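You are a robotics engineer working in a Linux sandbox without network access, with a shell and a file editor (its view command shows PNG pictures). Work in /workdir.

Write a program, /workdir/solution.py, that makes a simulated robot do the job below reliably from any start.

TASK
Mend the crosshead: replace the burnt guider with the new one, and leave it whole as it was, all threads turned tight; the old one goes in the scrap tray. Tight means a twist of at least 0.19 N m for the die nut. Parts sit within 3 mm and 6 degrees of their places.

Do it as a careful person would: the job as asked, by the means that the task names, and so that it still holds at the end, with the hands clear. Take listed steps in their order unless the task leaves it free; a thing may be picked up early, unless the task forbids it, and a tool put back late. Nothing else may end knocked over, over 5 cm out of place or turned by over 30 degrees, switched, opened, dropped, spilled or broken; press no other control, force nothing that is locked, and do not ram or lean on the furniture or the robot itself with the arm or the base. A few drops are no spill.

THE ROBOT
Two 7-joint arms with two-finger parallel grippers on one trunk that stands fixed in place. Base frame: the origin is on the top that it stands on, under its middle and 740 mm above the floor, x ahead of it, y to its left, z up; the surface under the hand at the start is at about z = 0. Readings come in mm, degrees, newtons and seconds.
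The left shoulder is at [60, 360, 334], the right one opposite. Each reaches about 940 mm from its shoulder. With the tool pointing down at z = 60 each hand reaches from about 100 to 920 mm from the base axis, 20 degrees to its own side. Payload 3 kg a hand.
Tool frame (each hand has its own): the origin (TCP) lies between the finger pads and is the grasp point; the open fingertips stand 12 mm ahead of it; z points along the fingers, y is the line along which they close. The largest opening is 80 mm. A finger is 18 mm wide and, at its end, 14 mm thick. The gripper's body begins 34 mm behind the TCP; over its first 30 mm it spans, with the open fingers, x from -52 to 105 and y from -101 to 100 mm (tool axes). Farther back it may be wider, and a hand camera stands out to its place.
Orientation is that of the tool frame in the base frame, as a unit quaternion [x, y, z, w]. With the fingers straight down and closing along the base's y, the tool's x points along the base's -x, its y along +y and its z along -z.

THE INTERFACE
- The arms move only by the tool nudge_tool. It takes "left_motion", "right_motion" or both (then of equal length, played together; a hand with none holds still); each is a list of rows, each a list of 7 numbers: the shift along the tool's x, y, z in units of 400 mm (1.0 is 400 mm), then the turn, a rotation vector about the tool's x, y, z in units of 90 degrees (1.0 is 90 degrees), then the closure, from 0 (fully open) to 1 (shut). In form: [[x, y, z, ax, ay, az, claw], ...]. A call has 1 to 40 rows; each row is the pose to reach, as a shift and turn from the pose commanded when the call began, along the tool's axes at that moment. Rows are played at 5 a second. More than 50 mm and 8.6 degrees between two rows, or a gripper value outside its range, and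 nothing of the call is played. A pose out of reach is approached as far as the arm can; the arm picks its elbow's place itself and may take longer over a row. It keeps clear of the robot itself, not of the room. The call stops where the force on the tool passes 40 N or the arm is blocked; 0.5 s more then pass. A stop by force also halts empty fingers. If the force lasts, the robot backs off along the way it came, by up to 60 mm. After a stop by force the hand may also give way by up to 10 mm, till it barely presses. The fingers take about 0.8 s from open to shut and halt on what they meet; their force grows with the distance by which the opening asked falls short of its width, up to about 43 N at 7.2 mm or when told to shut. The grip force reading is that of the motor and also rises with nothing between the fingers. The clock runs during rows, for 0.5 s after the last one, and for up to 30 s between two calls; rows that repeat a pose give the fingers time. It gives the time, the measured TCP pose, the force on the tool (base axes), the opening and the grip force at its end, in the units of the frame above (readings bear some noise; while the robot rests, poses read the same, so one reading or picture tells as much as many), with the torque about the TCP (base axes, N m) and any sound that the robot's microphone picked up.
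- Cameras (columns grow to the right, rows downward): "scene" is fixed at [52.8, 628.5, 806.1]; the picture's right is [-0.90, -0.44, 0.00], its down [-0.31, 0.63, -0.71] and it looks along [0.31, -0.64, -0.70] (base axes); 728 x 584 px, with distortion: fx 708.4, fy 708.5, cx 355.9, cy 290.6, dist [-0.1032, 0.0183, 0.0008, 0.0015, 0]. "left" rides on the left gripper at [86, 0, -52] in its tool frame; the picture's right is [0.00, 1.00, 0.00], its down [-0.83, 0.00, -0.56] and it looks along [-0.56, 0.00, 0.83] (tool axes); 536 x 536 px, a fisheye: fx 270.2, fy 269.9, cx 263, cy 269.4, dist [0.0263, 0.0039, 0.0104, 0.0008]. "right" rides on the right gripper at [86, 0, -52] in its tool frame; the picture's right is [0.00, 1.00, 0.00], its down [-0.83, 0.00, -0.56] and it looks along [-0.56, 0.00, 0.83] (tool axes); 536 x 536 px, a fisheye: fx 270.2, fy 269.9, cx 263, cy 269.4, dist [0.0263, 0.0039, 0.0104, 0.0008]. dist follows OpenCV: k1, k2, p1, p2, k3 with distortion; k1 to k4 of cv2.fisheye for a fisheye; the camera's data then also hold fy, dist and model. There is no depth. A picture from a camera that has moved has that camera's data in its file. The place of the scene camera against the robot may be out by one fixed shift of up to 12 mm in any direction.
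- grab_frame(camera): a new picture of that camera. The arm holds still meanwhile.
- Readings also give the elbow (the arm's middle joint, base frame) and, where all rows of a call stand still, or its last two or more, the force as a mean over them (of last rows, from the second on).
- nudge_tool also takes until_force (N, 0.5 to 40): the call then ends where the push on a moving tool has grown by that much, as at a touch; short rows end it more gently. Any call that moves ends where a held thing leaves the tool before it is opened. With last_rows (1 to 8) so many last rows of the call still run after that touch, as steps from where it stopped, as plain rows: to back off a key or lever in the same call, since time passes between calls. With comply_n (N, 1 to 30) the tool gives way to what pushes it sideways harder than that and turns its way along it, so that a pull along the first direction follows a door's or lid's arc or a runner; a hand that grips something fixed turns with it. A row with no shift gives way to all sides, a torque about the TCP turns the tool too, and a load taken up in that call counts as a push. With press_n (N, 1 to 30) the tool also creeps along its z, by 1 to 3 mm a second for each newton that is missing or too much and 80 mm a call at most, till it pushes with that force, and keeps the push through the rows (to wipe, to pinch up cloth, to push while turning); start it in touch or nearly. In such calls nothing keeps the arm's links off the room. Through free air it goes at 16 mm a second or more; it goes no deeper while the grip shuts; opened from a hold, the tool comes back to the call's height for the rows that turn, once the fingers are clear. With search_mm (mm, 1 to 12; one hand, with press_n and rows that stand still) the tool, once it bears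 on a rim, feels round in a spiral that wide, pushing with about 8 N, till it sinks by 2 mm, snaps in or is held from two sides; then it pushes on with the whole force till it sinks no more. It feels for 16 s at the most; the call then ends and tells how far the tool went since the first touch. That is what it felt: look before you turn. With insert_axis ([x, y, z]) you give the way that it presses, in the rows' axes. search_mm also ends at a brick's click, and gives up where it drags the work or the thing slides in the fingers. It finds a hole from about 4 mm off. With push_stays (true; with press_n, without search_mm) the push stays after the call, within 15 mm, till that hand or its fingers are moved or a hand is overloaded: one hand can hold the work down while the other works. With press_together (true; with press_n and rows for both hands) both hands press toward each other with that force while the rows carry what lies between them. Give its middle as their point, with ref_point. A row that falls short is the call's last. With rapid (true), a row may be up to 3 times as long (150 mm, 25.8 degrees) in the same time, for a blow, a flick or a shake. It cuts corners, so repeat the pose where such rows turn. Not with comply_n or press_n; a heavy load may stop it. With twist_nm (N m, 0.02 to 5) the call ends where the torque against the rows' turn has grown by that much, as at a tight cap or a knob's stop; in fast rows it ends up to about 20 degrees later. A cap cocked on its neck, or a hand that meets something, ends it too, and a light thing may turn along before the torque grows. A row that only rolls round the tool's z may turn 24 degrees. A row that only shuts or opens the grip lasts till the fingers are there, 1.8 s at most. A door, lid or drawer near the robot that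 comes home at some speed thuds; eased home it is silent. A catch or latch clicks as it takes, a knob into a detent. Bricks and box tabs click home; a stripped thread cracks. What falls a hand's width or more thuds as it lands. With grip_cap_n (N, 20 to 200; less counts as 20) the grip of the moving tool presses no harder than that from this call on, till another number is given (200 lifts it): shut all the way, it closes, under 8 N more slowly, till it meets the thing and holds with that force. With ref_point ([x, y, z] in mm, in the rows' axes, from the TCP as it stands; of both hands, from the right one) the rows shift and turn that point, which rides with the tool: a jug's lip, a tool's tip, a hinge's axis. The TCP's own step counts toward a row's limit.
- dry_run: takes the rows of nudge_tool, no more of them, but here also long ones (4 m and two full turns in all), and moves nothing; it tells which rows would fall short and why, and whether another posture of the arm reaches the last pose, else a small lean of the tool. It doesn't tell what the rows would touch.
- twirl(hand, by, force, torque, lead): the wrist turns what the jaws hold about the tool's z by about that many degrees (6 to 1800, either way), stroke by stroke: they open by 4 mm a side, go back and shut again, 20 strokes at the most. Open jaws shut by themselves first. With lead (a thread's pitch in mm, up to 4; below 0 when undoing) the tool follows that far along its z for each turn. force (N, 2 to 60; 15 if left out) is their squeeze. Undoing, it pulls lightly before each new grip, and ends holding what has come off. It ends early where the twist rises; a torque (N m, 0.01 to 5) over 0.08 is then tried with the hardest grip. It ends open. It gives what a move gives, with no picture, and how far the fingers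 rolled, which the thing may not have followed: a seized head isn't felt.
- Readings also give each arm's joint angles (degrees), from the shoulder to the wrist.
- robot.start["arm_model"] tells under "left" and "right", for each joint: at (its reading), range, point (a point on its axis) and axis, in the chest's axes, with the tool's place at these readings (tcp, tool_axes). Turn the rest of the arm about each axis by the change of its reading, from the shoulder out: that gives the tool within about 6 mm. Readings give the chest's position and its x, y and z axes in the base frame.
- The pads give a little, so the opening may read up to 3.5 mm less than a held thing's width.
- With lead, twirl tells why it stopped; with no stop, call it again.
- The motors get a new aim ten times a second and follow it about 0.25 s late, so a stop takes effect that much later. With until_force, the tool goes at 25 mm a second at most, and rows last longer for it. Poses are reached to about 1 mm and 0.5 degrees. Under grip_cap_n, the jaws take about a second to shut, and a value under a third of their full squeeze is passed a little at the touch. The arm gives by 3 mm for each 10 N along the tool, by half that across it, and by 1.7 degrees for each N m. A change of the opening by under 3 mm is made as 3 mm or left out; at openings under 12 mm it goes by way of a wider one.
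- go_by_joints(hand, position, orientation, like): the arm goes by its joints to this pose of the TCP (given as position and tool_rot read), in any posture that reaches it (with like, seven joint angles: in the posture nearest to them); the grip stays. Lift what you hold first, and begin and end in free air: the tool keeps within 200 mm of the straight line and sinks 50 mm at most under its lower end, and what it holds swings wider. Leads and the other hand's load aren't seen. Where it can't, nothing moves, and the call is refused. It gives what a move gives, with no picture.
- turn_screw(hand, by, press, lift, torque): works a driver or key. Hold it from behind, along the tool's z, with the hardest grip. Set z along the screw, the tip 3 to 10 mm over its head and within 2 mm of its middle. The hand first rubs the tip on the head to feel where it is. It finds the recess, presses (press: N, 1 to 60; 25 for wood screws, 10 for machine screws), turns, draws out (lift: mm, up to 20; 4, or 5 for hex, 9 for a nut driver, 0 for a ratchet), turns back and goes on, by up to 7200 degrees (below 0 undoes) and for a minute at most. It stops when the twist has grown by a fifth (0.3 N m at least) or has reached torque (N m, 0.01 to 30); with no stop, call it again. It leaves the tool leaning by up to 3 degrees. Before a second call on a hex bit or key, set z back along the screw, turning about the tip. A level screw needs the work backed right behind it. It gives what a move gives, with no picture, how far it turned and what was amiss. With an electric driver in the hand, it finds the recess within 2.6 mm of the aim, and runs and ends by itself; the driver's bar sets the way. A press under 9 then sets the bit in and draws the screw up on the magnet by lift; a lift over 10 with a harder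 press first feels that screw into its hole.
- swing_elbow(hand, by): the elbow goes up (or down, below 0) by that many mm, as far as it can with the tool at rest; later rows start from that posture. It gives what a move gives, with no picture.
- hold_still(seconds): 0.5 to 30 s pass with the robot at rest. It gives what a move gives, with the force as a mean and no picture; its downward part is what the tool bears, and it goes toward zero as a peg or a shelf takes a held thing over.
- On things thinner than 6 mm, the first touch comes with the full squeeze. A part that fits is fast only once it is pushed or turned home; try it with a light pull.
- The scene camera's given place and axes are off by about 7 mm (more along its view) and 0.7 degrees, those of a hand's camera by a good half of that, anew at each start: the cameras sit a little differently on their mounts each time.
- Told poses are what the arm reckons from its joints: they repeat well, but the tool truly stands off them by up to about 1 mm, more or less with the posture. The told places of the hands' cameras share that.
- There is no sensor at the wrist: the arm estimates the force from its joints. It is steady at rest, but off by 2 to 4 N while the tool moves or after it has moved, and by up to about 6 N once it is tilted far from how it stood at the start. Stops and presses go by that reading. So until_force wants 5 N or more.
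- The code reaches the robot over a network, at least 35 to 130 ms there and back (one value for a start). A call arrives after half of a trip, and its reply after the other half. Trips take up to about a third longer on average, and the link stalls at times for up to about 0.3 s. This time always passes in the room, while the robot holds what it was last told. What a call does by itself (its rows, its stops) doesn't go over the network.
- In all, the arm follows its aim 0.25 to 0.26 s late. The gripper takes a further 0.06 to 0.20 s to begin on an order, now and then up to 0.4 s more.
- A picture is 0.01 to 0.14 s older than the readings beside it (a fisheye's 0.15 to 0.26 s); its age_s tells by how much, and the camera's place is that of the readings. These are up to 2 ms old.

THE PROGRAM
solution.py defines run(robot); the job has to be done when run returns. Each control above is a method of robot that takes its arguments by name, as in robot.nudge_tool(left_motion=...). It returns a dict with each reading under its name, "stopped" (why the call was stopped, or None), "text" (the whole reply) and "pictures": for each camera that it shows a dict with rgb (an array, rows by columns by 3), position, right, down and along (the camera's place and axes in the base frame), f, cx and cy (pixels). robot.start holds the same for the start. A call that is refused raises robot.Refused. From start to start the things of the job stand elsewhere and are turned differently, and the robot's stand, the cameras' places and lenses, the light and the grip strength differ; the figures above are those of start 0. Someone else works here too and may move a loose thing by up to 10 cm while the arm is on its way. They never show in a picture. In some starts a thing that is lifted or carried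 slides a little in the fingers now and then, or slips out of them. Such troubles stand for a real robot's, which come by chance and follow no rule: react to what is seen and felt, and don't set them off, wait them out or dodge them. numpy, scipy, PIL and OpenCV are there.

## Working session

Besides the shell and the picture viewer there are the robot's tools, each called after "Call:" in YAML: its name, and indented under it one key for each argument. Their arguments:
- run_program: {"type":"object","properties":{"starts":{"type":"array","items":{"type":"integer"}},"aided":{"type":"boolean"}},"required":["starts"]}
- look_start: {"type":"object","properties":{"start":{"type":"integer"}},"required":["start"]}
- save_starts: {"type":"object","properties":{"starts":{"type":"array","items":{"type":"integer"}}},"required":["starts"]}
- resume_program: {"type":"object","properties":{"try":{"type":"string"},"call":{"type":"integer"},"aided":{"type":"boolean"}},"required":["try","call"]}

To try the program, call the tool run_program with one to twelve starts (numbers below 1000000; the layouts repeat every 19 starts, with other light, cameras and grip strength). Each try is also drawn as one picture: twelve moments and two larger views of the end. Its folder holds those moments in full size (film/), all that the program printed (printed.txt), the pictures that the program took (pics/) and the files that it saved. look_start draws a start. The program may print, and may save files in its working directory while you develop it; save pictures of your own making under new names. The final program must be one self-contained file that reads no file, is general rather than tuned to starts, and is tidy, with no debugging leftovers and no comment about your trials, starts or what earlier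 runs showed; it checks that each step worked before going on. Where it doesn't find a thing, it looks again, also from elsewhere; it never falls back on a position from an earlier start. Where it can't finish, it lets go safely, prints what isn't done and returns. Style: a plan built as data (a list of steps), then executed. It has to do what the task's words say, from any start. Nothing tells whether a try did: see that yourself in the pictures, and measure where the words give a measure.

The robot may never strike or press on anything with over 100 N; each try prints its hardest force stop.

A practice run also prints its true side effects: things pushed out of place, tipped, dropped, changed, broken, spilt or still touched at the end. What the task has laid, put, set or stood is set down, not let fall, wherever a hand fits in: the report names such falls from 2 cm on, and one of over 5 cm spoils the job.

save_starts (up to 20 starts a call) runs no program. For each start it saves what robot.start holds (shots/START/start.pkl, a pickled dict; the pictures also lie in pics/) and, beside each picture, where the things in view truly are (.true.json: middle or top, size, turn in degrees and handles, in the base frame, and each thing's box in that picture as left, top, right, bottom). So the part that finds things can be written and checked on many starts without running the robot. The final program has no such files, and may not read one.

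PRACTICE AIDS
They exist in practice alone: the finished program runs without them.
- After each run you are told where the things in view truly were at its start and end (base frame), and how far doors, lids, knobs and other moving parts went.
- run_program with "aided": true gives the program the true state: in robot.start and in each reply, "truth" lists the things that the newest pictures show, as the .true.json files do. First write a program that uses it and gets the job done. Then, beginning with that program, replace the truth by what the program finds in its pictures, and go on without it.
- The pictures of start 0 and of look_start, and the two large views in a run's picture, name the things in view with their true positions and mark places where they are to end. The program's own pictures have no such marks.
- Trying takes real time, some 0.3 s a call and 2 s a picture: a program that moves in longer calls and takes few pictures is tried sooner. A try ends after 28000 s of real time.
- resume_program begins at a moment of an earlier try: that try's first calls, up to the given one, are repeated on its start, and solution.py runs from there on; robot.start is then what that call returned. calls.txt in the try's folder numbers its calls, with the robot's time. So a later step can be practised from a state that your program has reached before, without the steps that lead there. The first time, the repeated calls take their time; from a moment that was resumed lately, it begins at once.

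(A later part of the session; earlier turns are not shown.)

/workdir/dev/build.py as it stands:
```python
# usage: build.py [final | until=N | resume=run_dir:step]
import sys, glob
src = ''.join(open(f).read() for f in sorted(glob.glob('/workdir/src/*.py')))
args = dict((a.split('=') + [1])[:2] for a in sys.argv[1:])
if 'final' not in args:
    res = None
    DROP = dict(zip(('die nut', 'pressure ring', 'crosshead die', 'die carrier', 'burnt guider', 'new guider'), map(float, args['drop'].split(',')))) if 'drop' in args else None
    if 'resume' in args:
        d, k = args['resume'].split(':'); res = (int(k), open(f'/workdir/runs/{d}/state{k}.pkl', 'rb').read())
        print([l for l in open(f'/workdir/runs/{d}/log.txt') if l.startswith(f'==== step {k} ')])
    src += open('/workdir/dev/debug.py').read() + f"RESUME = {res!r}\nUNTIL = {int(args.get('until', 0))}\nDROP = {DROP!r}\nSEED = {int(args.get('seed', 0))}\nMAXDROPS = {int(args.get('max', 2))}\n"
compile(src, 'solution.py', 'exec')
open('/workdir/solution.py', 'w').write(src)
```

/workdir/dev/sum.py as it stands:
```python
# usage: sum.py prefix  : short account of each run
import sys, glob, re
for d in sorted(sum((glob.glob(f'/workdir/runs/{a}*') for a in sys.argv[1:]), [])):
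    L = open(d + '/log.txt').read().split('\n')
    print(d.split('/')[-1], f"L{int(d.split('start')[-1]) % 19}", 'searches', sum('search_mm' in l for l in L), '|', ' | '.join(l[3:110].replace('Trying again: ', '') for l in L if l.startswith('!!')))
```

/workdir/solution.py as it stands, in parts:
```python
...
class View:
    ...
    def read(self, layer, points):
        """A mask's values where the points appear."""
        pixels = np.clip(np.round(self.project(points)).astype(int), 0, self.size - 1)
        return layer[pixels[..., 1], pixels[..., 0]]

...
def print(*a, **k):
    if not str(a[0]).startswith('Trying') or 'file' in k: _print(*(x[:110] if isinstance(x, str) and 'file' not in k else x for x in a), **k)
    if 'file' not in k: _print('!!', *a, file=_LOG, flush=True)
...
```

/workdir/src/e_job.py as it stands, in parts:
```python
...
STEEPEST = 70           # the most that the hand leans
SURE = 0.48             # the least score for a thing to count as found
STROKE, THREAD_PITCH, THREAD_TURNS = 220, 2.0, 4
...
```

```bash
cd /workdir && sed -i 's/^SURE = 0.48             # the least score for a thing to count as found$/&\nPROUD = 2.2             # a part that stands this much too high is not in its place/' src/e_job.py && sed -n 8,15p src/e_job.py && python dev/build.py drop=0.5,0.25,0.3,0.3,0.3,0.35 max=3 seed=7 && python - <<'E'
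import ast,builtins,sys
src=open('/workdir/solution.py').read()
ns={}
exec(compile(src,'solution.py','exec'),ns)
import dis,types
def names(co):
    for i in dis.get_instructions(co):
        if i.opname=='LOAD_GLOBAL': yield i.argval
    for c in co.co_consts:
        if isinstance(c,types.CodeType): yield from names(c)
print({n for n in names(compile(src,'s','exec')) if n not in ns and not hasattr(builtins,n)})
E
```

```text
HEADINGS = range(-120, 285, 15)
STEEPEST = 70           # the most that the hand leans
SURE = 0.48             # the least score for a thing to count as found
PROUD = 2.2             # a part that stands this much too high is not in its place
STROKE, THREAD_PITCH, THREAD_TURNS = 220, 2.0, 4
ATTEMPTS = 24           # at one step of the plan
TIGHT = 0.35            # N m; well over the 0.19 asked for, as the reading is rough

set()
```

Call:
run_program:
  starts: [784,785,786,787,788,789,790,791,792,793,794,795]
  aided: true

```text
start 784: the program ran to its end; ended at 872 s after 484 calls; force stops 0; side effects: none; picture: runs/056_start784/film.png
truly, at the start (base frame, mm): new guider middle [301.0, 36.0, 25.0], turned -127.0 degrees; crosshead die middle [305.0, 150.0, 130.0], turned -90.0 degrees; pressure ring middle [305.0, 150.0, 139.0], turned -90.0 degrees; die nut middle [305.0, 150.0, 115.0], turned -90.0 degrees; scrap top [364.0, -88.0, 4.0], turned -112.0 degrees; leaflet middle [509.0, 241.0, 133.0], turned -81.0 degrees; scrap tray middle [364.0, -88.0, 18.0], turned -112.0 degrees
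truly, at the end (base frame, mm): new guider middle [305.0, 150.0, 99.0], turned -131.0 degrees; crosshead die middle [306.0, 150.0, 130.0], turned 129.0 degrees; pressure ring middle [306.0, 149.0, 139.0], turned -84.0 degrees; die nut middle [305.0, 150.0, 115.0], turned 130.0 degrees; burnt guider middle [365.0, -89.0, 29.0], turned -70.0 degrees; scrap top [364.0, -88.0, 4.0], turned -112.0 degrees; leaflet middle [510.0, 241.0, 133.0], turned -81.0 degrees; scrap tray middle [364.0, -88.0, 18.0], turned -112.0 degrees
The crosshead is mended.
cpu 241 calls 484 pics 57

start 785: the program ran to its end; ended at 525 s after 298 calls; force stops 1, the hardest at 40 N; side effects: none; picture: runs/056_start785/film.png
truly, at the start (base frame, mm): new guider middle [270.0, -140.0, 25.0], turned 21.0 degrees; crosshead die middle [255.0, 100.0, 130.0], turned -90.0 degrees; pressure ring middle [255.0, 100.0, 139.0], turned -90.0 degrees; die nut middle [255.0, 100.0, 115.0], turned -90.0 degrees; scrap top [358.0, -43.0, 4.0], turned -158.0 degrees; leaflet middle [591.0, 107.0, 133.0], turned -87.0 degrees
truly, at the end (base frame, mm): new guider middle [255.0, 100.0, 99.0], turned -26.0 degrees; crosshead die middle [255.0, 101.0, 130.0], turned -69.0 degrees; pressure ring middle [255.0, 101.0, 139.0], turned -73.0 degrees; die nut middle [255.0, 100.0, 115.0], turned -106.0 degrees; burnt guider middle [358.0, -44.0, 29.0], turned -105.0 degrees; scrap top [358.0, -43.0, 4.0], turned -158.0 degrees; scrap tray middle [358.0, -43.0, 18.0], turned -158.0 degrees; leaflet middle [591.0, 107.0, 133.0], turned -87.0 degrees
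The crosshead is mended.
cpu 67 calls 298 pics 34

start 786: the program ran to its end; ended at 630 s after 342 calls; force stops 0; side effects: none; picture: runs/056_start786/film.png
truly, at the start (base frame, mm): new guider middle [193.0, 61.0, 25.0], turned 117.0 degrees; crosshead die middle [205.0, 150.0, 130.0], turned -90.0 degrees; pressure ring middle [205.0, 150.0, 139.0], turned -90.0 degrees; die nut middle [205.0, 150.0, 115.0], turned -90.0 degrees; scrap top [300.0, -116.0, 4.0], turned -59.0 degrees; leaflet middle [416.0, 261.0, 133.0], turned -73.0 degrees; scrap tray middle [300.0, -116.0, 18.0], turned -59.0 degrees
truly, at the end (base frame, mm): crosshead die middle [206.0, 149.0, 130.0], turned -88.0 degrees; pressure ring middle [206.0, 149.0, 139.0], turned -90.0 degrees; die nut middle [205.0, 150.0, 115.0], turned -24.0 degrees; burnt guider middle [301.0, -117.0, 29.0], turned -150.0 degrees; scrap top [300.0, -116.0, 4.0], turned -59.0 degrees; leaflet middle [416.0, 261.0, 133.0], turned -73.0 degrees; scrap tray middle [300.0, -116.0, 18.0], turned -59.0 degrees
The crosshead is mended.
cpu 129 calls 342 pics 43

start 787: the program ran to its end; ended at 579 s after 328 calls; force stops 0; side effects: none; picture: runs/056_start787/film.png
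truly, at the start (base frame, mm): new guider middle [358.0, -66.0, 25.0], turned -134.0 degrees; crosshead die middle [305.0, 50.0, 130.0], turned -90.0 degrees; pressure ring middle [305.0, 50.0, 139.0], turned -90.0 degrees; die nut middle [305.0, 50.0, 115.0], turned -90.0 degrees; scrap top [349.0, -205.0, 4.0], turned -89.0 degrees; leaflet middle [620.0, 38.0, 133.0], turned -78.0 degrees
truly, at the end (base frame, mm): new guider middle [305.0, 50.0, 99.0], turned -119.0 degrees; crosshead die middle [306.0, 49.0, 130.0], turned -90.0 degrees; pressure ring middle [306.0, 49.0, 139.0], turned -89.0 degrees; die nut middle [305.0, 50.0, 115.0], turned 137.0 degrees; burnt guider middle [347.0, -204.0, 29.0], turned -165.0 degrees; scrap top [349.0, -205.0, 4.0], turned -89.0 degrees; leaflet middle [620.0, 38.0, 133.0], turned -78.0 degrees; scrap tray middle [349.0, -205.0, 18.0], turned -89.0 degrees
The crosshead is mended.
cpu 99 calls 328 pics 41

start 788: the program ran to its end; ended at 735 s after 252 calls; force stops 0; side effects: none; picture: runs/056_start788/film.png
truly, at the start (base frame, mm): new guider middle [343.0, 72.0, 25.0], turned -161.0 degrees; crosshead die middle [255.0, 200.0, 130.0], turned -90.0 degrees; pressure ring middle [255.0, 200.0, 139.0], turned -90.0 degrees; die nut middle [255.0, 200.0, 115.0], turned -90.0 degrees; scrap top [89.0, 122.0, 4.0], turned 12.0 degrees; leaflet middle [545.0, 186.0, 133.0], turned -107.0 degrees
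truly, at the end (base frame, mm): new guider middle [255.0, 200.0, 99.0], turned -161.0 degrees; die carrier middle [271.0, 532.0, 19.0], turned -112.0 degrees; crosshead die middle [324.0, 394.0, 13.0], turned -19.0 degrees; pressure ring middle [401.0, -117.0, 6.0], turned -105.0 degrees; die nut middle [309.0, -74.0, 36.0], turned -127.0 degrees; burnt guider middle [89.0, 121.0, 29.0], turned -120.0 degrees; scrap top [89.0, 122.0, 4.0], turned 12.0 degrees; scrap tray middle [89.0, 122.0, 18.0], turned 12.0 degrees; leaflet middle [545.0, 186.0, 133.0], turned -107.0 degrees
Stopped: the die carrier is nowhere to be seen. Not done: fit the die carrier; fit the die; fit the pressure r
cpu 504 calls 252 pics 46

start 789: the program ran to its end; ended at 572 s after 313 calls; force stops 0; side effects: none; picture: runs/056_start789/film.png
truly, at the start (base frame, mm): new guider middle [454.0, 121.0, 25.0], turned 0.0 degrees; crosshead die middle [305.0, 150.0, 130.0], turned -90.0 degrees; pressure ring middle [305.0, 150.0, 139.0], turned -90.0 degrees; die nut middle [305.0, 150.0, 115.0], turned -90.0 degrees; scrap top [415.0, -111.0, 4.0], turned 102.0 degrees; leaflet middle [626.0, 34.0, 133.0], turned -95.0 degrees
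truly, at the end (base frame, mm): new guider middle [305.0, 150.0, 99.0], turned -16.0 degrees; crosshead die middle [305.0, 149.0, 130.0], turned -91.0 degrees; pressure ring middle [305.0, 149.0, 139.0], turned -75.0 degrees; die nut middle [305.0, 150.0, 115.0], turned -103.0 degrees; burnt guider middle [415.0, -114.0, 29.0], turned -149.0 degrees; scrap top [415.0, -111.0, 4.0], turned 102.0 degrees; leaflet middle [626.0, 34.0, 133.0], turned -95.0 degrees; scrap tray middle [415.0, -111.0, 18.0], turned 102.0 degrees
The crosshead is mended.
cpu 121 calls 313 pics 39

start 790: the program ran to its end; ended at 661 s after 390 calls; force stops 2, the hardest at 40 N; side effects: none; picture: runs/056_start790/film.png
truly, at the start (base frame, mm): new guider middle [359.0, -11.0, 9.0], turned 1.0 degrees; crosshead die middle [305.0, 100.0, 130.0], turned -90.0 degrees; pressure ring middle [305.0, 100.0, 139.0], turned -90.0 degrees; die nut middle [305.0, 100.0, 115.0], turned -90.0 degrees; scrap top [172.0, -68.0, 4.0], turned -85.0 degrees; leaflet middle [629.0, 16.0, 133.0], turned -93.0 degrees
truly, at the end (base frame, mm): new guider middle [305.0, 100.0, 99.0], turned 36.0 degrees; crosshead die middle [305.0, 99.0, 130.0], turned -90.0 degrees; pressure ring middle [306.0, 99.0, 139.0], turned -90.0 degrees; die nut middle [305.0, 100.0, 115.0], turned 121.0 degrees; burnt guider middle [174.0, -69.0, 29.0], turned -45.0 degrees; scrap top [172.0, -68.0, 4.0], turned -85.0 degrees; scrap tray middle [172.0, -68.0, 18.0], turned -85.0 degrees; leaflet middle [629.0, 16.0, 133.0], turned -93.0 degrees
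The crosshead is mended.
cpu 99 calls 390 pics 43

start 791: the program ran to its end; ended at 450 s after 331 calls; force stops 0; side effects: none; picture: runs/056_start791/film.png
truly, at the start (base frame, mm): new guider middle [186.0, 153.0, 25.0], turned 48.0 degrees; crosshead die middle [255.0, 200.0, 130.0], turned -90.0 degrees; pressure ring middle [255.0, 200.0, 139.0], turned -90.0 degrees; die nut middle [255.0, 200.0, 115.0], turned -90.0 degrees; scrap top [330.0, -11.0, 4.0], turned -66.0 degrees; leaflet middle [579.0, 154.0, 133.0], turned -100.0 degrees; scrap tray middle [330.0, -11.0, 18.0], turned -66.0 degrees
truly, at the end (base frame, mm): new guider middle [255.0, 200.0, 99.0], turned 108.0 degrees; die carrier middle [149.0, 94.0, 18.0], turned 90.0 degrees; crosshead die middle [130.0, 19.0, 17.0], turned -58.0 degrees; pressure ring middle [360.0, 114.0, 6.0], turned 168.0 degrees; die nut middle [415.0, 215.0, 36.0], turned -62.0 degrees; burnt guider middle [338.0, -30.0, 29.0], turned -150.0 degrees; scrap top [339.0, -29.0, 4.0], turned -70.0 degrees; scrap tray middle [339.0, -29.0, 18.0], turned -70.0 degrees; leaflet middle [579.0, 154.0, 133.0], turned -100.0 degrees
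While stopping: the arm falls short of its aim.
Stopped: the die carrier is nowhere to be seen. Not done: fit the die carrier; fit the die; fit the pressure r
cpu 171 calls 331 pics 33

start 792: the program ran to its end; ended at 603 s after 320 calls; force stops 0; side effects: none; picture: runs/056_start792/film.png
truly, at the start (base frame, mm): new guider middle [151.0, -37.0, 25.0], turned 126.0 degrees; crosshead die middle [255.0, 50.0, 130.0], turned -90.0 degrees; pressure ring middle [255.0, 50.0, 139.0], turned -90.0 degrees; die nut middle [255.0, 50.0, 115.0], turned -90.0 degrees; scrap top [321.0, -98.0, 4.0], turned -173.0 degrees; leaflet middle [579.0, 65.0, 133.0], turned -94.0 degrees
truly, at the end (base frame, mm): crosshead die middle [255.0, 49.0, 130.0], turned -116.0 degrees; pressure ring middle [255.0, 49.0, 139.0], turned -89.0 degrees; die nut middle [255.0, 50.0, 115.0], turned -103.0 degrees; burnt guider middle [322.0, -98.0, 29.0], turned -103.0 degrees; scrap top [321.0, -98.0, 4.0], turned -173.0 degrees; scrap tray middle [321.0, -98.0, 18.0], turned -173.0 degrees; leaflet middle [579.0, 65.0, 133.0], turned -94.0 degrees
The crosshead is mended.
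cpu 133 calls 320 pics 41

start 793: the program ran to its end; ended at 624 s after 330 calls; force stops 0; side effects: none; picture: runs/056_start793/film.png
truly, at the start (base frame, mm): new guider middle [427.0, 66.0, 25.0], turned -155.0 degrees; crosshead die middle [305.0, 150.0, 130.0], turned -90.0 degrees; pressure ring middle [305.0, 150.0, 139.0], turned -90.0 degrees; die nut middle [305.0, 150.0, 115.0], turned -90.0 degrees; scrap top [364.0, -118.0, 4.0], turned -60.0 degrees; leaflet middle [605.0, 119.0, 133.0], turned -82.0 degrees; scrap tray middle [364.0, -118.0, 18.0], turned -60.0 degrees
truly, at the end (base frame, mm): new guider middle [305.0, 150.0, 99.0], turned -140.0 degrees; crosshead die middle [305.0, 149.0, 130.0], turned 3.0 degrees; pressure ring middle [305.0, 149.0, 139.0], turned -82.0 degrees; die nut middle [305.0, 150.0, 115.0], turned 116.0 degrees; burnt guider middle [364.0, -118.0, 29.0], turned -135.0 degrees; scrap top [364.0, -118.0, 4.0], turned -60.0 degrees; leaflet middle [605.0, 119.0, 133.0], turned -82.0 degrees; scrap tray middle [364.0, -118.0, 18.0], turned -60.0 degrees
The crosshead is mended.
cpu 138 calls 330 pics 41

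start 794: the program ran to its end; ended at 597 s after 371 calls; force stops 1, the hardest at 40 N; side effects: none; picture: runs/056_start794/film.png
truly, at the start (base frame, mm): new guider middle [146.0, -116.0, 25.0], turned -142.0 degrees; crosshead die middle [255.0, 0.0, 130.0], turned -90.0 degrees; pressure ring middle [255.0, 0.0, 139.0], turned -90.0 degrees; die nut middle [255.0, 0.0, 115.0], turned -90.0 degrees; scrap top [322.0, -249.0, 4.0], turned -89.0 degrees; leaflet middle [560.0, -79.0, 133.0], turned -100.0 degrees; scrap tray middle [322.0, -249.0, 18.0], turned -89.0 degrees
truly, at the end (base frame, mm): crosshead die middle [255.0, 0.0, 130.0], turned -90.0 degrees; pressure ring middle [255.0, 0.0, 139.0], turned -90.0 degrees; die nut middle [255.0, 0.0, 115.0], turned -99.0 degrees; burnt guider middle [322.0, -249.0, 29.0], turned -165.0 degrees; scrap top [322.0, -249.0, 4.0], turned -89.0 degrees; leaflet middle [560.0, -79.0, 133.0], turned -100.0 degrees; scrap tray middle [322.0, -249.0, 18.0], turned -89.0 degrees
The crosshead is mended.
cpu 88 calls 371 pics 41

start 795: the program ran to its end; ended at 1872 s after 686 calls; force stops 0; side effects: none; picture: runs/056_start795/film.png
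truly, at the start (base frame, mm): new guider middle [99.0, -186.0, 25.0], turned 130.0 degrees; crosshead die middle [255.0, 50.0, 130.0], turned -90.0 degrees; pressure ring middle [255.0, 50.0, 139.0], turned -90.0 degrees; die nut middle [255.0, 50.0, 115.0], turned -90.0 degrees; scrap top [287.0, -119.0, 4.0], turned 108.0 degrees; leaflet middle [516.0, 142.0, 133.0], turned -98.0 degrees
truly, at the end (base frame, mm): new guider middle [255.0, 50.0, 99.0], turned -37.0 degrees; die carrier middle [255.0, 50.0, 103.0], turned -46.0 degrees; crosshead die middle [130.0, -24.0, 17.0], turned -73.0 degrees; pressure ring middle [254.0, 48.0, 127.0], turned -142.0 degrees; die nut middle [326.0, 215.0, 36.0], turned -86.0 degrees; burnt guider middle [289.0, -120.0, 29.0], turned -151.0 degrees; scrap top [289.0, -119.0, 4.0], turned 107.0 degrees; scrap tray middle [289.0, -119.0, 18.0], turned 107.0 degrees; leaflet middle [516.0, 142.0, 133.0], turned -98.0 degrees
Stopped: the pressure ring cannot be gripped where it seems to be. Not done: fit the pressure ring; put on the
cpu 1073 calls 686 pics 143
```

```bash
cd /workdir && python dev/sum.py 056; for s in 788 791 795; do echo == $s; cat runs/056_start$s/printed.txt | cut -c1-220; done; cat dev/l.sh; cat dev/debug.py
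```

```text
056_start784 L5 searches 2 | FORCED DROP die nut row 1 in ['park', 'travel'] | the die nut has slipped from the fingers. | FORCED DROP crosshead die row 7 in ['park', 'travel'] | the crosshead die has slipped from the fingers. | the burnt guider has slipped from the fingers. | the new guider has slipped from the fingers. | the crosshead die is not where it was. | the crosshead die is not where it was. | the crosshead die cannot be brought to its seat as it is held. | the arm falls short of its aim. | The crosshead is mended. | cpu 241 calls 484 pics 57
056_start785 L6 searches 2 | FORCED DROP new guider row 0 in ['insert'] | the new guider has slipped from the fingers. | FORCED DROP crosshead die row 1 in ['insert'] | FORCED DROP pressure ring row 5 in ['insert'] | The crosshead is mended. | cpu 67 calls 298 pics 34
056_start786 L7 searches 3 | FORCED DROP die nut row 14 in ['park', 'travel'] | the die nut has slipped from the fingers. | FORCED DROP pressure ring row 0 in ['park', 'travel'] | the pressure ring has slipped from the fingers. | FORCED DROP pressure ring row 4 in ['take'] | the pressure ring has slipped from the fingers. | The crosshead is mended. | cpu 129 calls 342 pics 43
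056_start787 L8 searches 1 | FORCED DROP die nut row 1 in ['take'] | the die nut has slipped from the fingers. | FORCED DROP pressure ring row 12 in ['park', 'travel'] | the pressure ring has slipped from the fingers. | FORCED DROP burnt guider row 0 in [] | the burnt guider has slipped from the fingers. | The crosshead is mended. | cpu 99 calls 328 pics 41
056_start788 L9 searches 0 | FORCED DROP die nut row 20 in ['park', 'travel'] | the die nut has slipped from the fingers. | FORCED DROP crosshead die row 5 in ['park', 'travel'] | the crosshead die has slipped from the fingers. | FORCED DROP die carrier row 13 in ['insert', 'travel'] | the die carrier has slipped from the fingers. | Stopped: the die carrier is nowhere to be seen. Not done: fit the die carrier; fit the die; fit the pressur | cpu 504 calls 252 pics 46
056_start789 L10 searches 1 | FORCED DROP die nut row 18 in ['park', 'travel'] | the die nut has slipped from the fingers. | FORCED DROP die carrier row 6 in ['park', 'travel'] | the die carrier has slipped from the fingers. | FORCED DROP crosshead die row 1 in ['insert'] | The crosshead is mended. | cpu 121 calls 313 pics 39
056_start790 L11 searches 0 | FORCED DROP die nut row 3 in ['take'] | the die nut has slipped from the fingers. | FORCED DROP crosshead die row 19 in ['park', 'travel'] | the crosshead die has slipped from the fingers. | FORCED DROP new guider row 2 in ['insert', 'travel'] | the new guider has slipped from the fingers. | The crosshead is mended. | cpu 99 calls 390 pics 43
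056_start791 L12 searches 0 | FORCED DROP pressure ring row 3 in ['park', 'travel'] | the pressure ring has slipped from the fingers. | FORCED DROP die carrier row 9 in ['park', 'travel'] | the die carrier has slipped from the fingers. | FORCED DROP die carrier row 15 in ['park', 'travel'] | the die carrier has slipped from the fingers. | the die carrier has slipped from the fingers. | While stopping: the arm falls short of its aim. | Stopped: the die carrier is nowhere to be seen. Not done: fit the die carrier; fit the die; fit the pressur | cpu 171 calls 331 pics 33
056_start792 L13 searches 1 | FORCED DROP crosshead die row 2 in ['take'] | the crosshead die has slipped from the fingers. | the crosshead die is not where it was. | FORCED DROP crosshead die row 2 in ['insert'] | FORCED DROP die nut row 4 in ['insert'] | The crosshead is mended. | cpu 133 calls 320 pics 41
056_start793 L14 searches 1 | FORCED DROP die nut row 2 in ['park', 'travel'] | the die nut has slipped from the fingers. | FORCED DROP pressure ring row 7 in ['park', 'travel'] | the pressure ring has slipped from the fingers. | FORCED DROP crosshead die row 2 in ['take'] | the crosshead die has slipped from the fingers. | The crosshead is mended. | cpu 138 calls 330 pics 41
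056_start794 L15 searches 0 | FORCED DROP die nut row 20 in ['park', 'travel'] | the die nut has slipped from the fingers. | FORCED DROP pressure ring row 1 in ['take'] | the pressure ring has slipped from the fingers. | FORCED DROP pressure ring row 0 in ['park', 'travel'] | the pressure ring has slipped from the fingers. | the arm falls short of its aim. | The crosshead is mended. | cpu 88 calls 371 pics 41
056_start795 L16 searches 1 | FORCED DROP pressure ring row 17 in ['park', 'travel'] | the pressure ring has slipped from the fingers. | FORCED DROP new guider row 11 in ['insert', 'travel'] | the new guider has slipped from the fingers. | the die carrier is not where it was. | FORCED DROP pressure ring row 1 in ['insert'] | the pressure ring has slipped from the fingers. | the pressure ring cannot be gripped where it seems to be. | the pressure ring is not where it was. | the pressure ring cannot be gripped where it seems to be. | the pressure ring is not where it was. | the pressure ring cannot be gripped where it seems to be. | the pressure ring is not where it was. | the pressure ring cannot be gripped where it seems to be. | the pressure ring cannot be brought to its seat as it is held. | the pressure ring is not where it was. | the pressure ring does not sit in its place. | the pressure ring cannot be gripped where it seems to be. | the pressure ring cannot be gripped where it seems to be. | the pressure ring cannot be gripped where it seems to be. | the pressure ring cannot be gripped where it seems to be. | the pressure ring cannot be gripped where it seems to be. | the pressure ring cannot be gripped where it seems to be. | the pressure ring cannot be gripped where it seems to be. | the pressure ring cannot be gripped where it seems to be. | the pressure ring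 cannot be gripped where it seems to be. | the pressure ring cannot be gripped where it seems to be. | the pressure ring cannot be gripped where it seems to be. | the pressure ring cannot be gripped where it seems to be. | the pressure ring cannot be gripped where it seems to be. | Stopped: the pressure ring cannot be gripped where it seems to be. Not done: fit the pressure ring; put on  | cpu 1073 calls 686 pics 143
== 788
Stopped: the die carrier is nowhere to be seen. Not done: fit the die carrier; fit the die; fit the pressure r
cpu 504 calls 252 pics 46
== 791
While stopping: the arm falls short of its aim.
Stopped: the die carrier is nowhere to be seen. Not done: fit the die carrier; fit the die; fit the pressure r
cpu 171 calls 331 pics 33
== 795
Stopped: the pressure ring cannot be gripped where it seems to be. Not done: fit the pressure ring; put on the
cpu 1073 calls 686 pics 143
#!/bin/bash
# usage: l.sh RUN [from-pattern] [lines] : the log without the noise
f=/workdir/runs/$1/log.txt
awk -v p="${2:-}" 'p=="" || $0~p {s=1} s' $f | grep -v "^       fit\|placing.*None\|find_slab\|picture [0-9]" | if [ -n "$V" ]; then cat; else grep -v "^  #"; fi | cut -c1-${W:-190} | head -${3:-70}


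# ======== development wrapper (not part of the final program)
import pickle as _pk, time as _tm, sys as _sys, traceback as _tb, copy as _cp
np.set_printoptions(suppress=True, precision=1, linewidth=220)
_LOG = open('log.txt', 'w'); _S = {'n': 0, 'truth': {}, 'job': None, 'calls': 0}
def log(*a): print(*a, file=_LOG, flush=True)
def _tr(rep):
    for t in rep.get('truth', []) or []:
        o = _S['truth'].get(t['name']); _S['truth'][t['name']] = t
        if 'centre' in t and (not o or np.abs(np.subtract(o['centre'], t['centre'])).max() > 1 or abs(o['tilt'] - t['tilt']) > 1):
            _S.setdefault('ch', []).append(f"{t['name']} {[int(v) for v in t['centre']]} y{t['yaw']:.0f} t{t['tilt']}")
    if _S.get('ch'): log('      T', '; '.join(_S['ch'])); _S['ch'] = []
class _Spy:
    def __init__(s, r): s.r, s.start, s.Refused = r, r.start, r.Refused; _tr(r.start)
    def __getattr__(s, name):
        def call(**kw):
            j = _S['job']
            if DROP and name == 'nudge_tool' and 'right_motion' in kw:
                rng = _S.setdefault('rng', np.random.default_rng(int(s.r.start['pictures']['right']['rgb'].sum()) + SEED))
                if not j.hand.part: _S['due'] = None
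                elif _S.get('due') is None: _S['due'] = int(rng.integers(1, 34)) if rng.random() < DROP.get(j.hand.part.name, 0) and _S.setdefault('nd', 0) < MAXDROPS else 10 ** 6
                if j.hand.part and _S['due'] < len(kw['right_motion']) and 'press_n' not in kw:
                    rows = [list(r) for r in kw['right_motion']]; k = _S['due']; _S['nd'] += 1; _S['due'] = 10 ** 6
                    rows = (rows + rows[-1:] * 3)[:min(k + 3, 40)]
                    for r in rows[k:]: r[6] = max(0, 1 - (j.hand.gripped + 5) / 80)
                    s.r.nudge_tool(right_motion=rows); _S['calls'] += 1
                    kw = dict(right_motion=[[0] * 6 + [1]] * 4); log('!! FORCED DROP', j.hand.part.name, 'row', k, 'in', _S['stack'])
                elif j.hand.part: _S['due'] = max(0, _S['due'] - len(kw['right_motion']))
            rep = getattr(s.r, name)(**kw); _S['calls'] += 1
            if name == 'grab_frame': _S['n'] += 1; log(f"  #{_S['calls']} picture {_S['n']}")
            elif name == 'dry_run':
                if 'fall short' in rep['text']: _S['dry'] = _S.get('dry', 0) + 1
            else:
                if _S.get('dry'): log('   dry runs short:', _S.pop('dry'))
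                h = 'left' if 'left_motion' in kw or kw.get('hand') == 'left' else 'right'
                M = Rotation.from_quat(rep[h + '_tool_rot']).as_matrix() @ FLIP
                opt = 'UNWIND' if name == 'go_by_joints' else {k: v for k, v in kw.items() if 'motion' not in k and k != 'insert_axis'}
                extra = [x for x in rep['text'].split('\n') if not x.startswith(('t:', 'left_', 'right_', 'chest', 'stop')) and 'joints allow' not in x and 'head pan' not in x]
                log(f"  #{_S['calls']} {h[0]} t{rep['t']} n{len(kw.get(h + '_motion', []))} {opt or ''} p{rep[h + '_position']} y{np.degrees(np.arctan2(-M[0,1], M[1,1])):.0f} p{np.degrees(np.arctan2(-M[2,0], M[2,2])):.1f} F{rep[h + '_contact_force']} Mz{rep[h + '_moment'][2]} w{rep[h + '_grip_width']} f{rep[h + '_finger_force']} q{[int(a) for a in rep[h + '_joint angles']]}", (rep['stopped'] or '')[:130], extra or '')
            _tr(rep)
            return rep
        return call
def _fmt(v):
    if isinstance(v, Pose): return f'P({v.at} y{v.yaw:.0f} p{v.pitch:.1f})'
    if isinstance(v, Part): return v.name
    if isinstance(v, Finder): return v.part.name
    if isinstance(v, Fit): return f'Fit({v.values} m{v.match:.2f})'
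    if isinstance(v, Grasp): return f'G({_fmt(v.hand)} o{v.opening:.0f} held {_fmt(v.held)})'
    if isinstance(v, tuple): return ' '.join(map(_fmt, v))
    if isinstance(v, (float, np.floating)): return f'{v:.2f}'
    return str(v) if isinstance(v, (np.ndarray, str, int, bool, np.bool_, Exception)) or v is None else ''
def _wrap(owner, name, pre=False):
    f = owner[name] if isinstance(owner, dict) else getattr(owner, name)
    def g(*a, **k):
        if pre and name != 'travel': log('>>', name, _fmt(a))
        _S.setdefault('stack', []).append(name)
        try: r = f(*a, **k)
        finally: _S['stack'].pop()
        if not pre: log('   ', name, _fmt(a), '->', _fmt(r))
        return r
    owner.__setitem__(name, g) if isinstance(owner, dict) else setattr(owner, name, g)
_fs = fit_shape
def fit_shape(views, shape, *a, **k):
    r = _fs(views, shape, *a, **k)
    top = (_S.get('stack') or [''])[-1]
    if top in ('sight_head', 'height_on_head') or (top == 'fit_load' and a[1][2] < 1):
        if top != 'fit_load': log('       fit', top, _fmt(r))
        v = views[0]; key = (_S['n'])
        if _S.get('key') != key: _S['key'] = key; _S['im'] = cv2.resize(v.data['rgb'][:, :, ::-1], None, fx=2, fy=2, interpolation=cv2.INTER_CUBIC); _S['best'] = None
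        if top != 'height_on_head' or _S['best'] is None:
            P = r.pose.to_base(shape.edges(r.pose.to_own(v.eye))[0]); P = P[~v.blind(P)]
            for u in v.project(P): cv2.circle(_S['im'], tuple(np.round(((u + .5) * 2 - .5) * 4).astype(int)), 3, (0, 255, 255) if top == 'sight_head' else (255, 0, 255), -1, cv2.LINE_AA, 2)
            if top == 'height_on_head': _S['best'] = 1
            cv2.imwrite(f'fit{key:02d}.jpg', _S['im'])
    return r
for _n in ('find_slab', 'fit_head', 'fit_load'): _wrap(globals(), _n)
_wrap(Finder, 'anywhere'); _wrap(Finder, 'near')
for _n in ('sight_head', 'height_on_head', 'choose_grasp', 'placing', 'is_bare', 'twist_home'):
    if hasattr(Job, _n): _wrap(Job, _n)
for _n in ('recover', 'search', 'take', 'retrieve', 'park', 'insert', 'travel', 'unload', 'make_room', 'take_stock'):
    if hasattr(Job, _n): _wrap(Job, _n, True)
_look = Hand.look
def _look2(self):
    v = _look(self); j = _S['job']
    _pk.dump(dict(pic=v.data, hand=(v.hand.at, v.hand.yaw, v.hand.pitch), opening=v.opening, mount=self.mount, state=_state(j), truth=_S['truth']), open(f"view{_S['n']:02d}.pkl", 'wb'))
    return v
Hand.look = _look2
def _P(p): return p and (p.at, p.yaw, p.pitch)
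def _state(j):
    b = j.bench
    return dict(head=_P(b.head), tray=_P(b.tray), holder=_P(b.holder), leaflet=_P(b.leaflet), fitted=[p.name for p in b.fitted], loose={p.name: _P(q) for p, q in b.loose.items()},
                tight=b.nut_tight, part=j.hand.part and j.hand.part.name, held=_P(j.hand.held), mount=j.hand.mount, opening=j.hand.opening, gripped=j.hand.gripped)
def _restore(j, s):
    U = lambda p: p and Pose(*p); N = {p.name: p for p in (NUT, RING, DIE, CARRIER, BURNT, NEW)}; b = j.bench
    b.head, b.tray, b.holder, b.leaflet = (U(s[k]) for k in ('head', 'tray', 'holder', 'leaflet'))
    b.fitted = [N[n] for n in s['fitted']]; b.loose = {N[n]: U(p) for n, p in s['loose'].items()}; b.nut_tight = s['tight']
    j.hand.gripped = s.get('gripped', 0)
    j.hand.part, j.hand.held, j.hand.mount, j.hand.opening = N.get(s['part']), U(s['held']), s['mount'], s['opening']
_co = carry_out
def carry_out(job, step, arguments):
    _S['job'] = job
    if RESUME and not _S.get('resumed'): _S['resumed'] = 1; _restore(job, _pk.loads(RESUME[1]))
    k = [i for i, e in enumerate(_FULL) if e[1] is step and list(e[2:]) == list(arguments)][0]
    log(f"==== step {k} {_FULL[k][0]} (after call {_S['calls']}, t {job.hand.reading['t']})")
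    _pk.dump(_state(job), open(f'state{k}.pkl', 'wb'))
    return _co(job, step, arguments)
_FULL = list(PLAN)
_print = print
def print(*a, **k):
    if not str(a[0]).startswith('Trying') or 'file' in k: _print(*(x[:110] if isinstance(x, str) and 'file' not in k else x for x in a), **k)
    if 'file' not in k: _print('!!', *a, file=_LOG, flush=True)
_run = run
def run(robot):
    if RESUME: PLAN[:] = PLAN[RESUME[0]:]
    if UNTIL: PLAN[:] = [e for e in PLAN if _FULL.index(e) < UNTIL]
    try: _run(_Spy(robot))
    except Exception as e: log(_tb.format_exc()); print('CRASH', repr(e)[:150], [(f.name, f.lineno) for f in _tb.extract_tb(e.__traceback__)][-2:])
    print('cpu', round(_tm.process_time()), 'calls', _S['calls'], 'pics', _S['n'])
```

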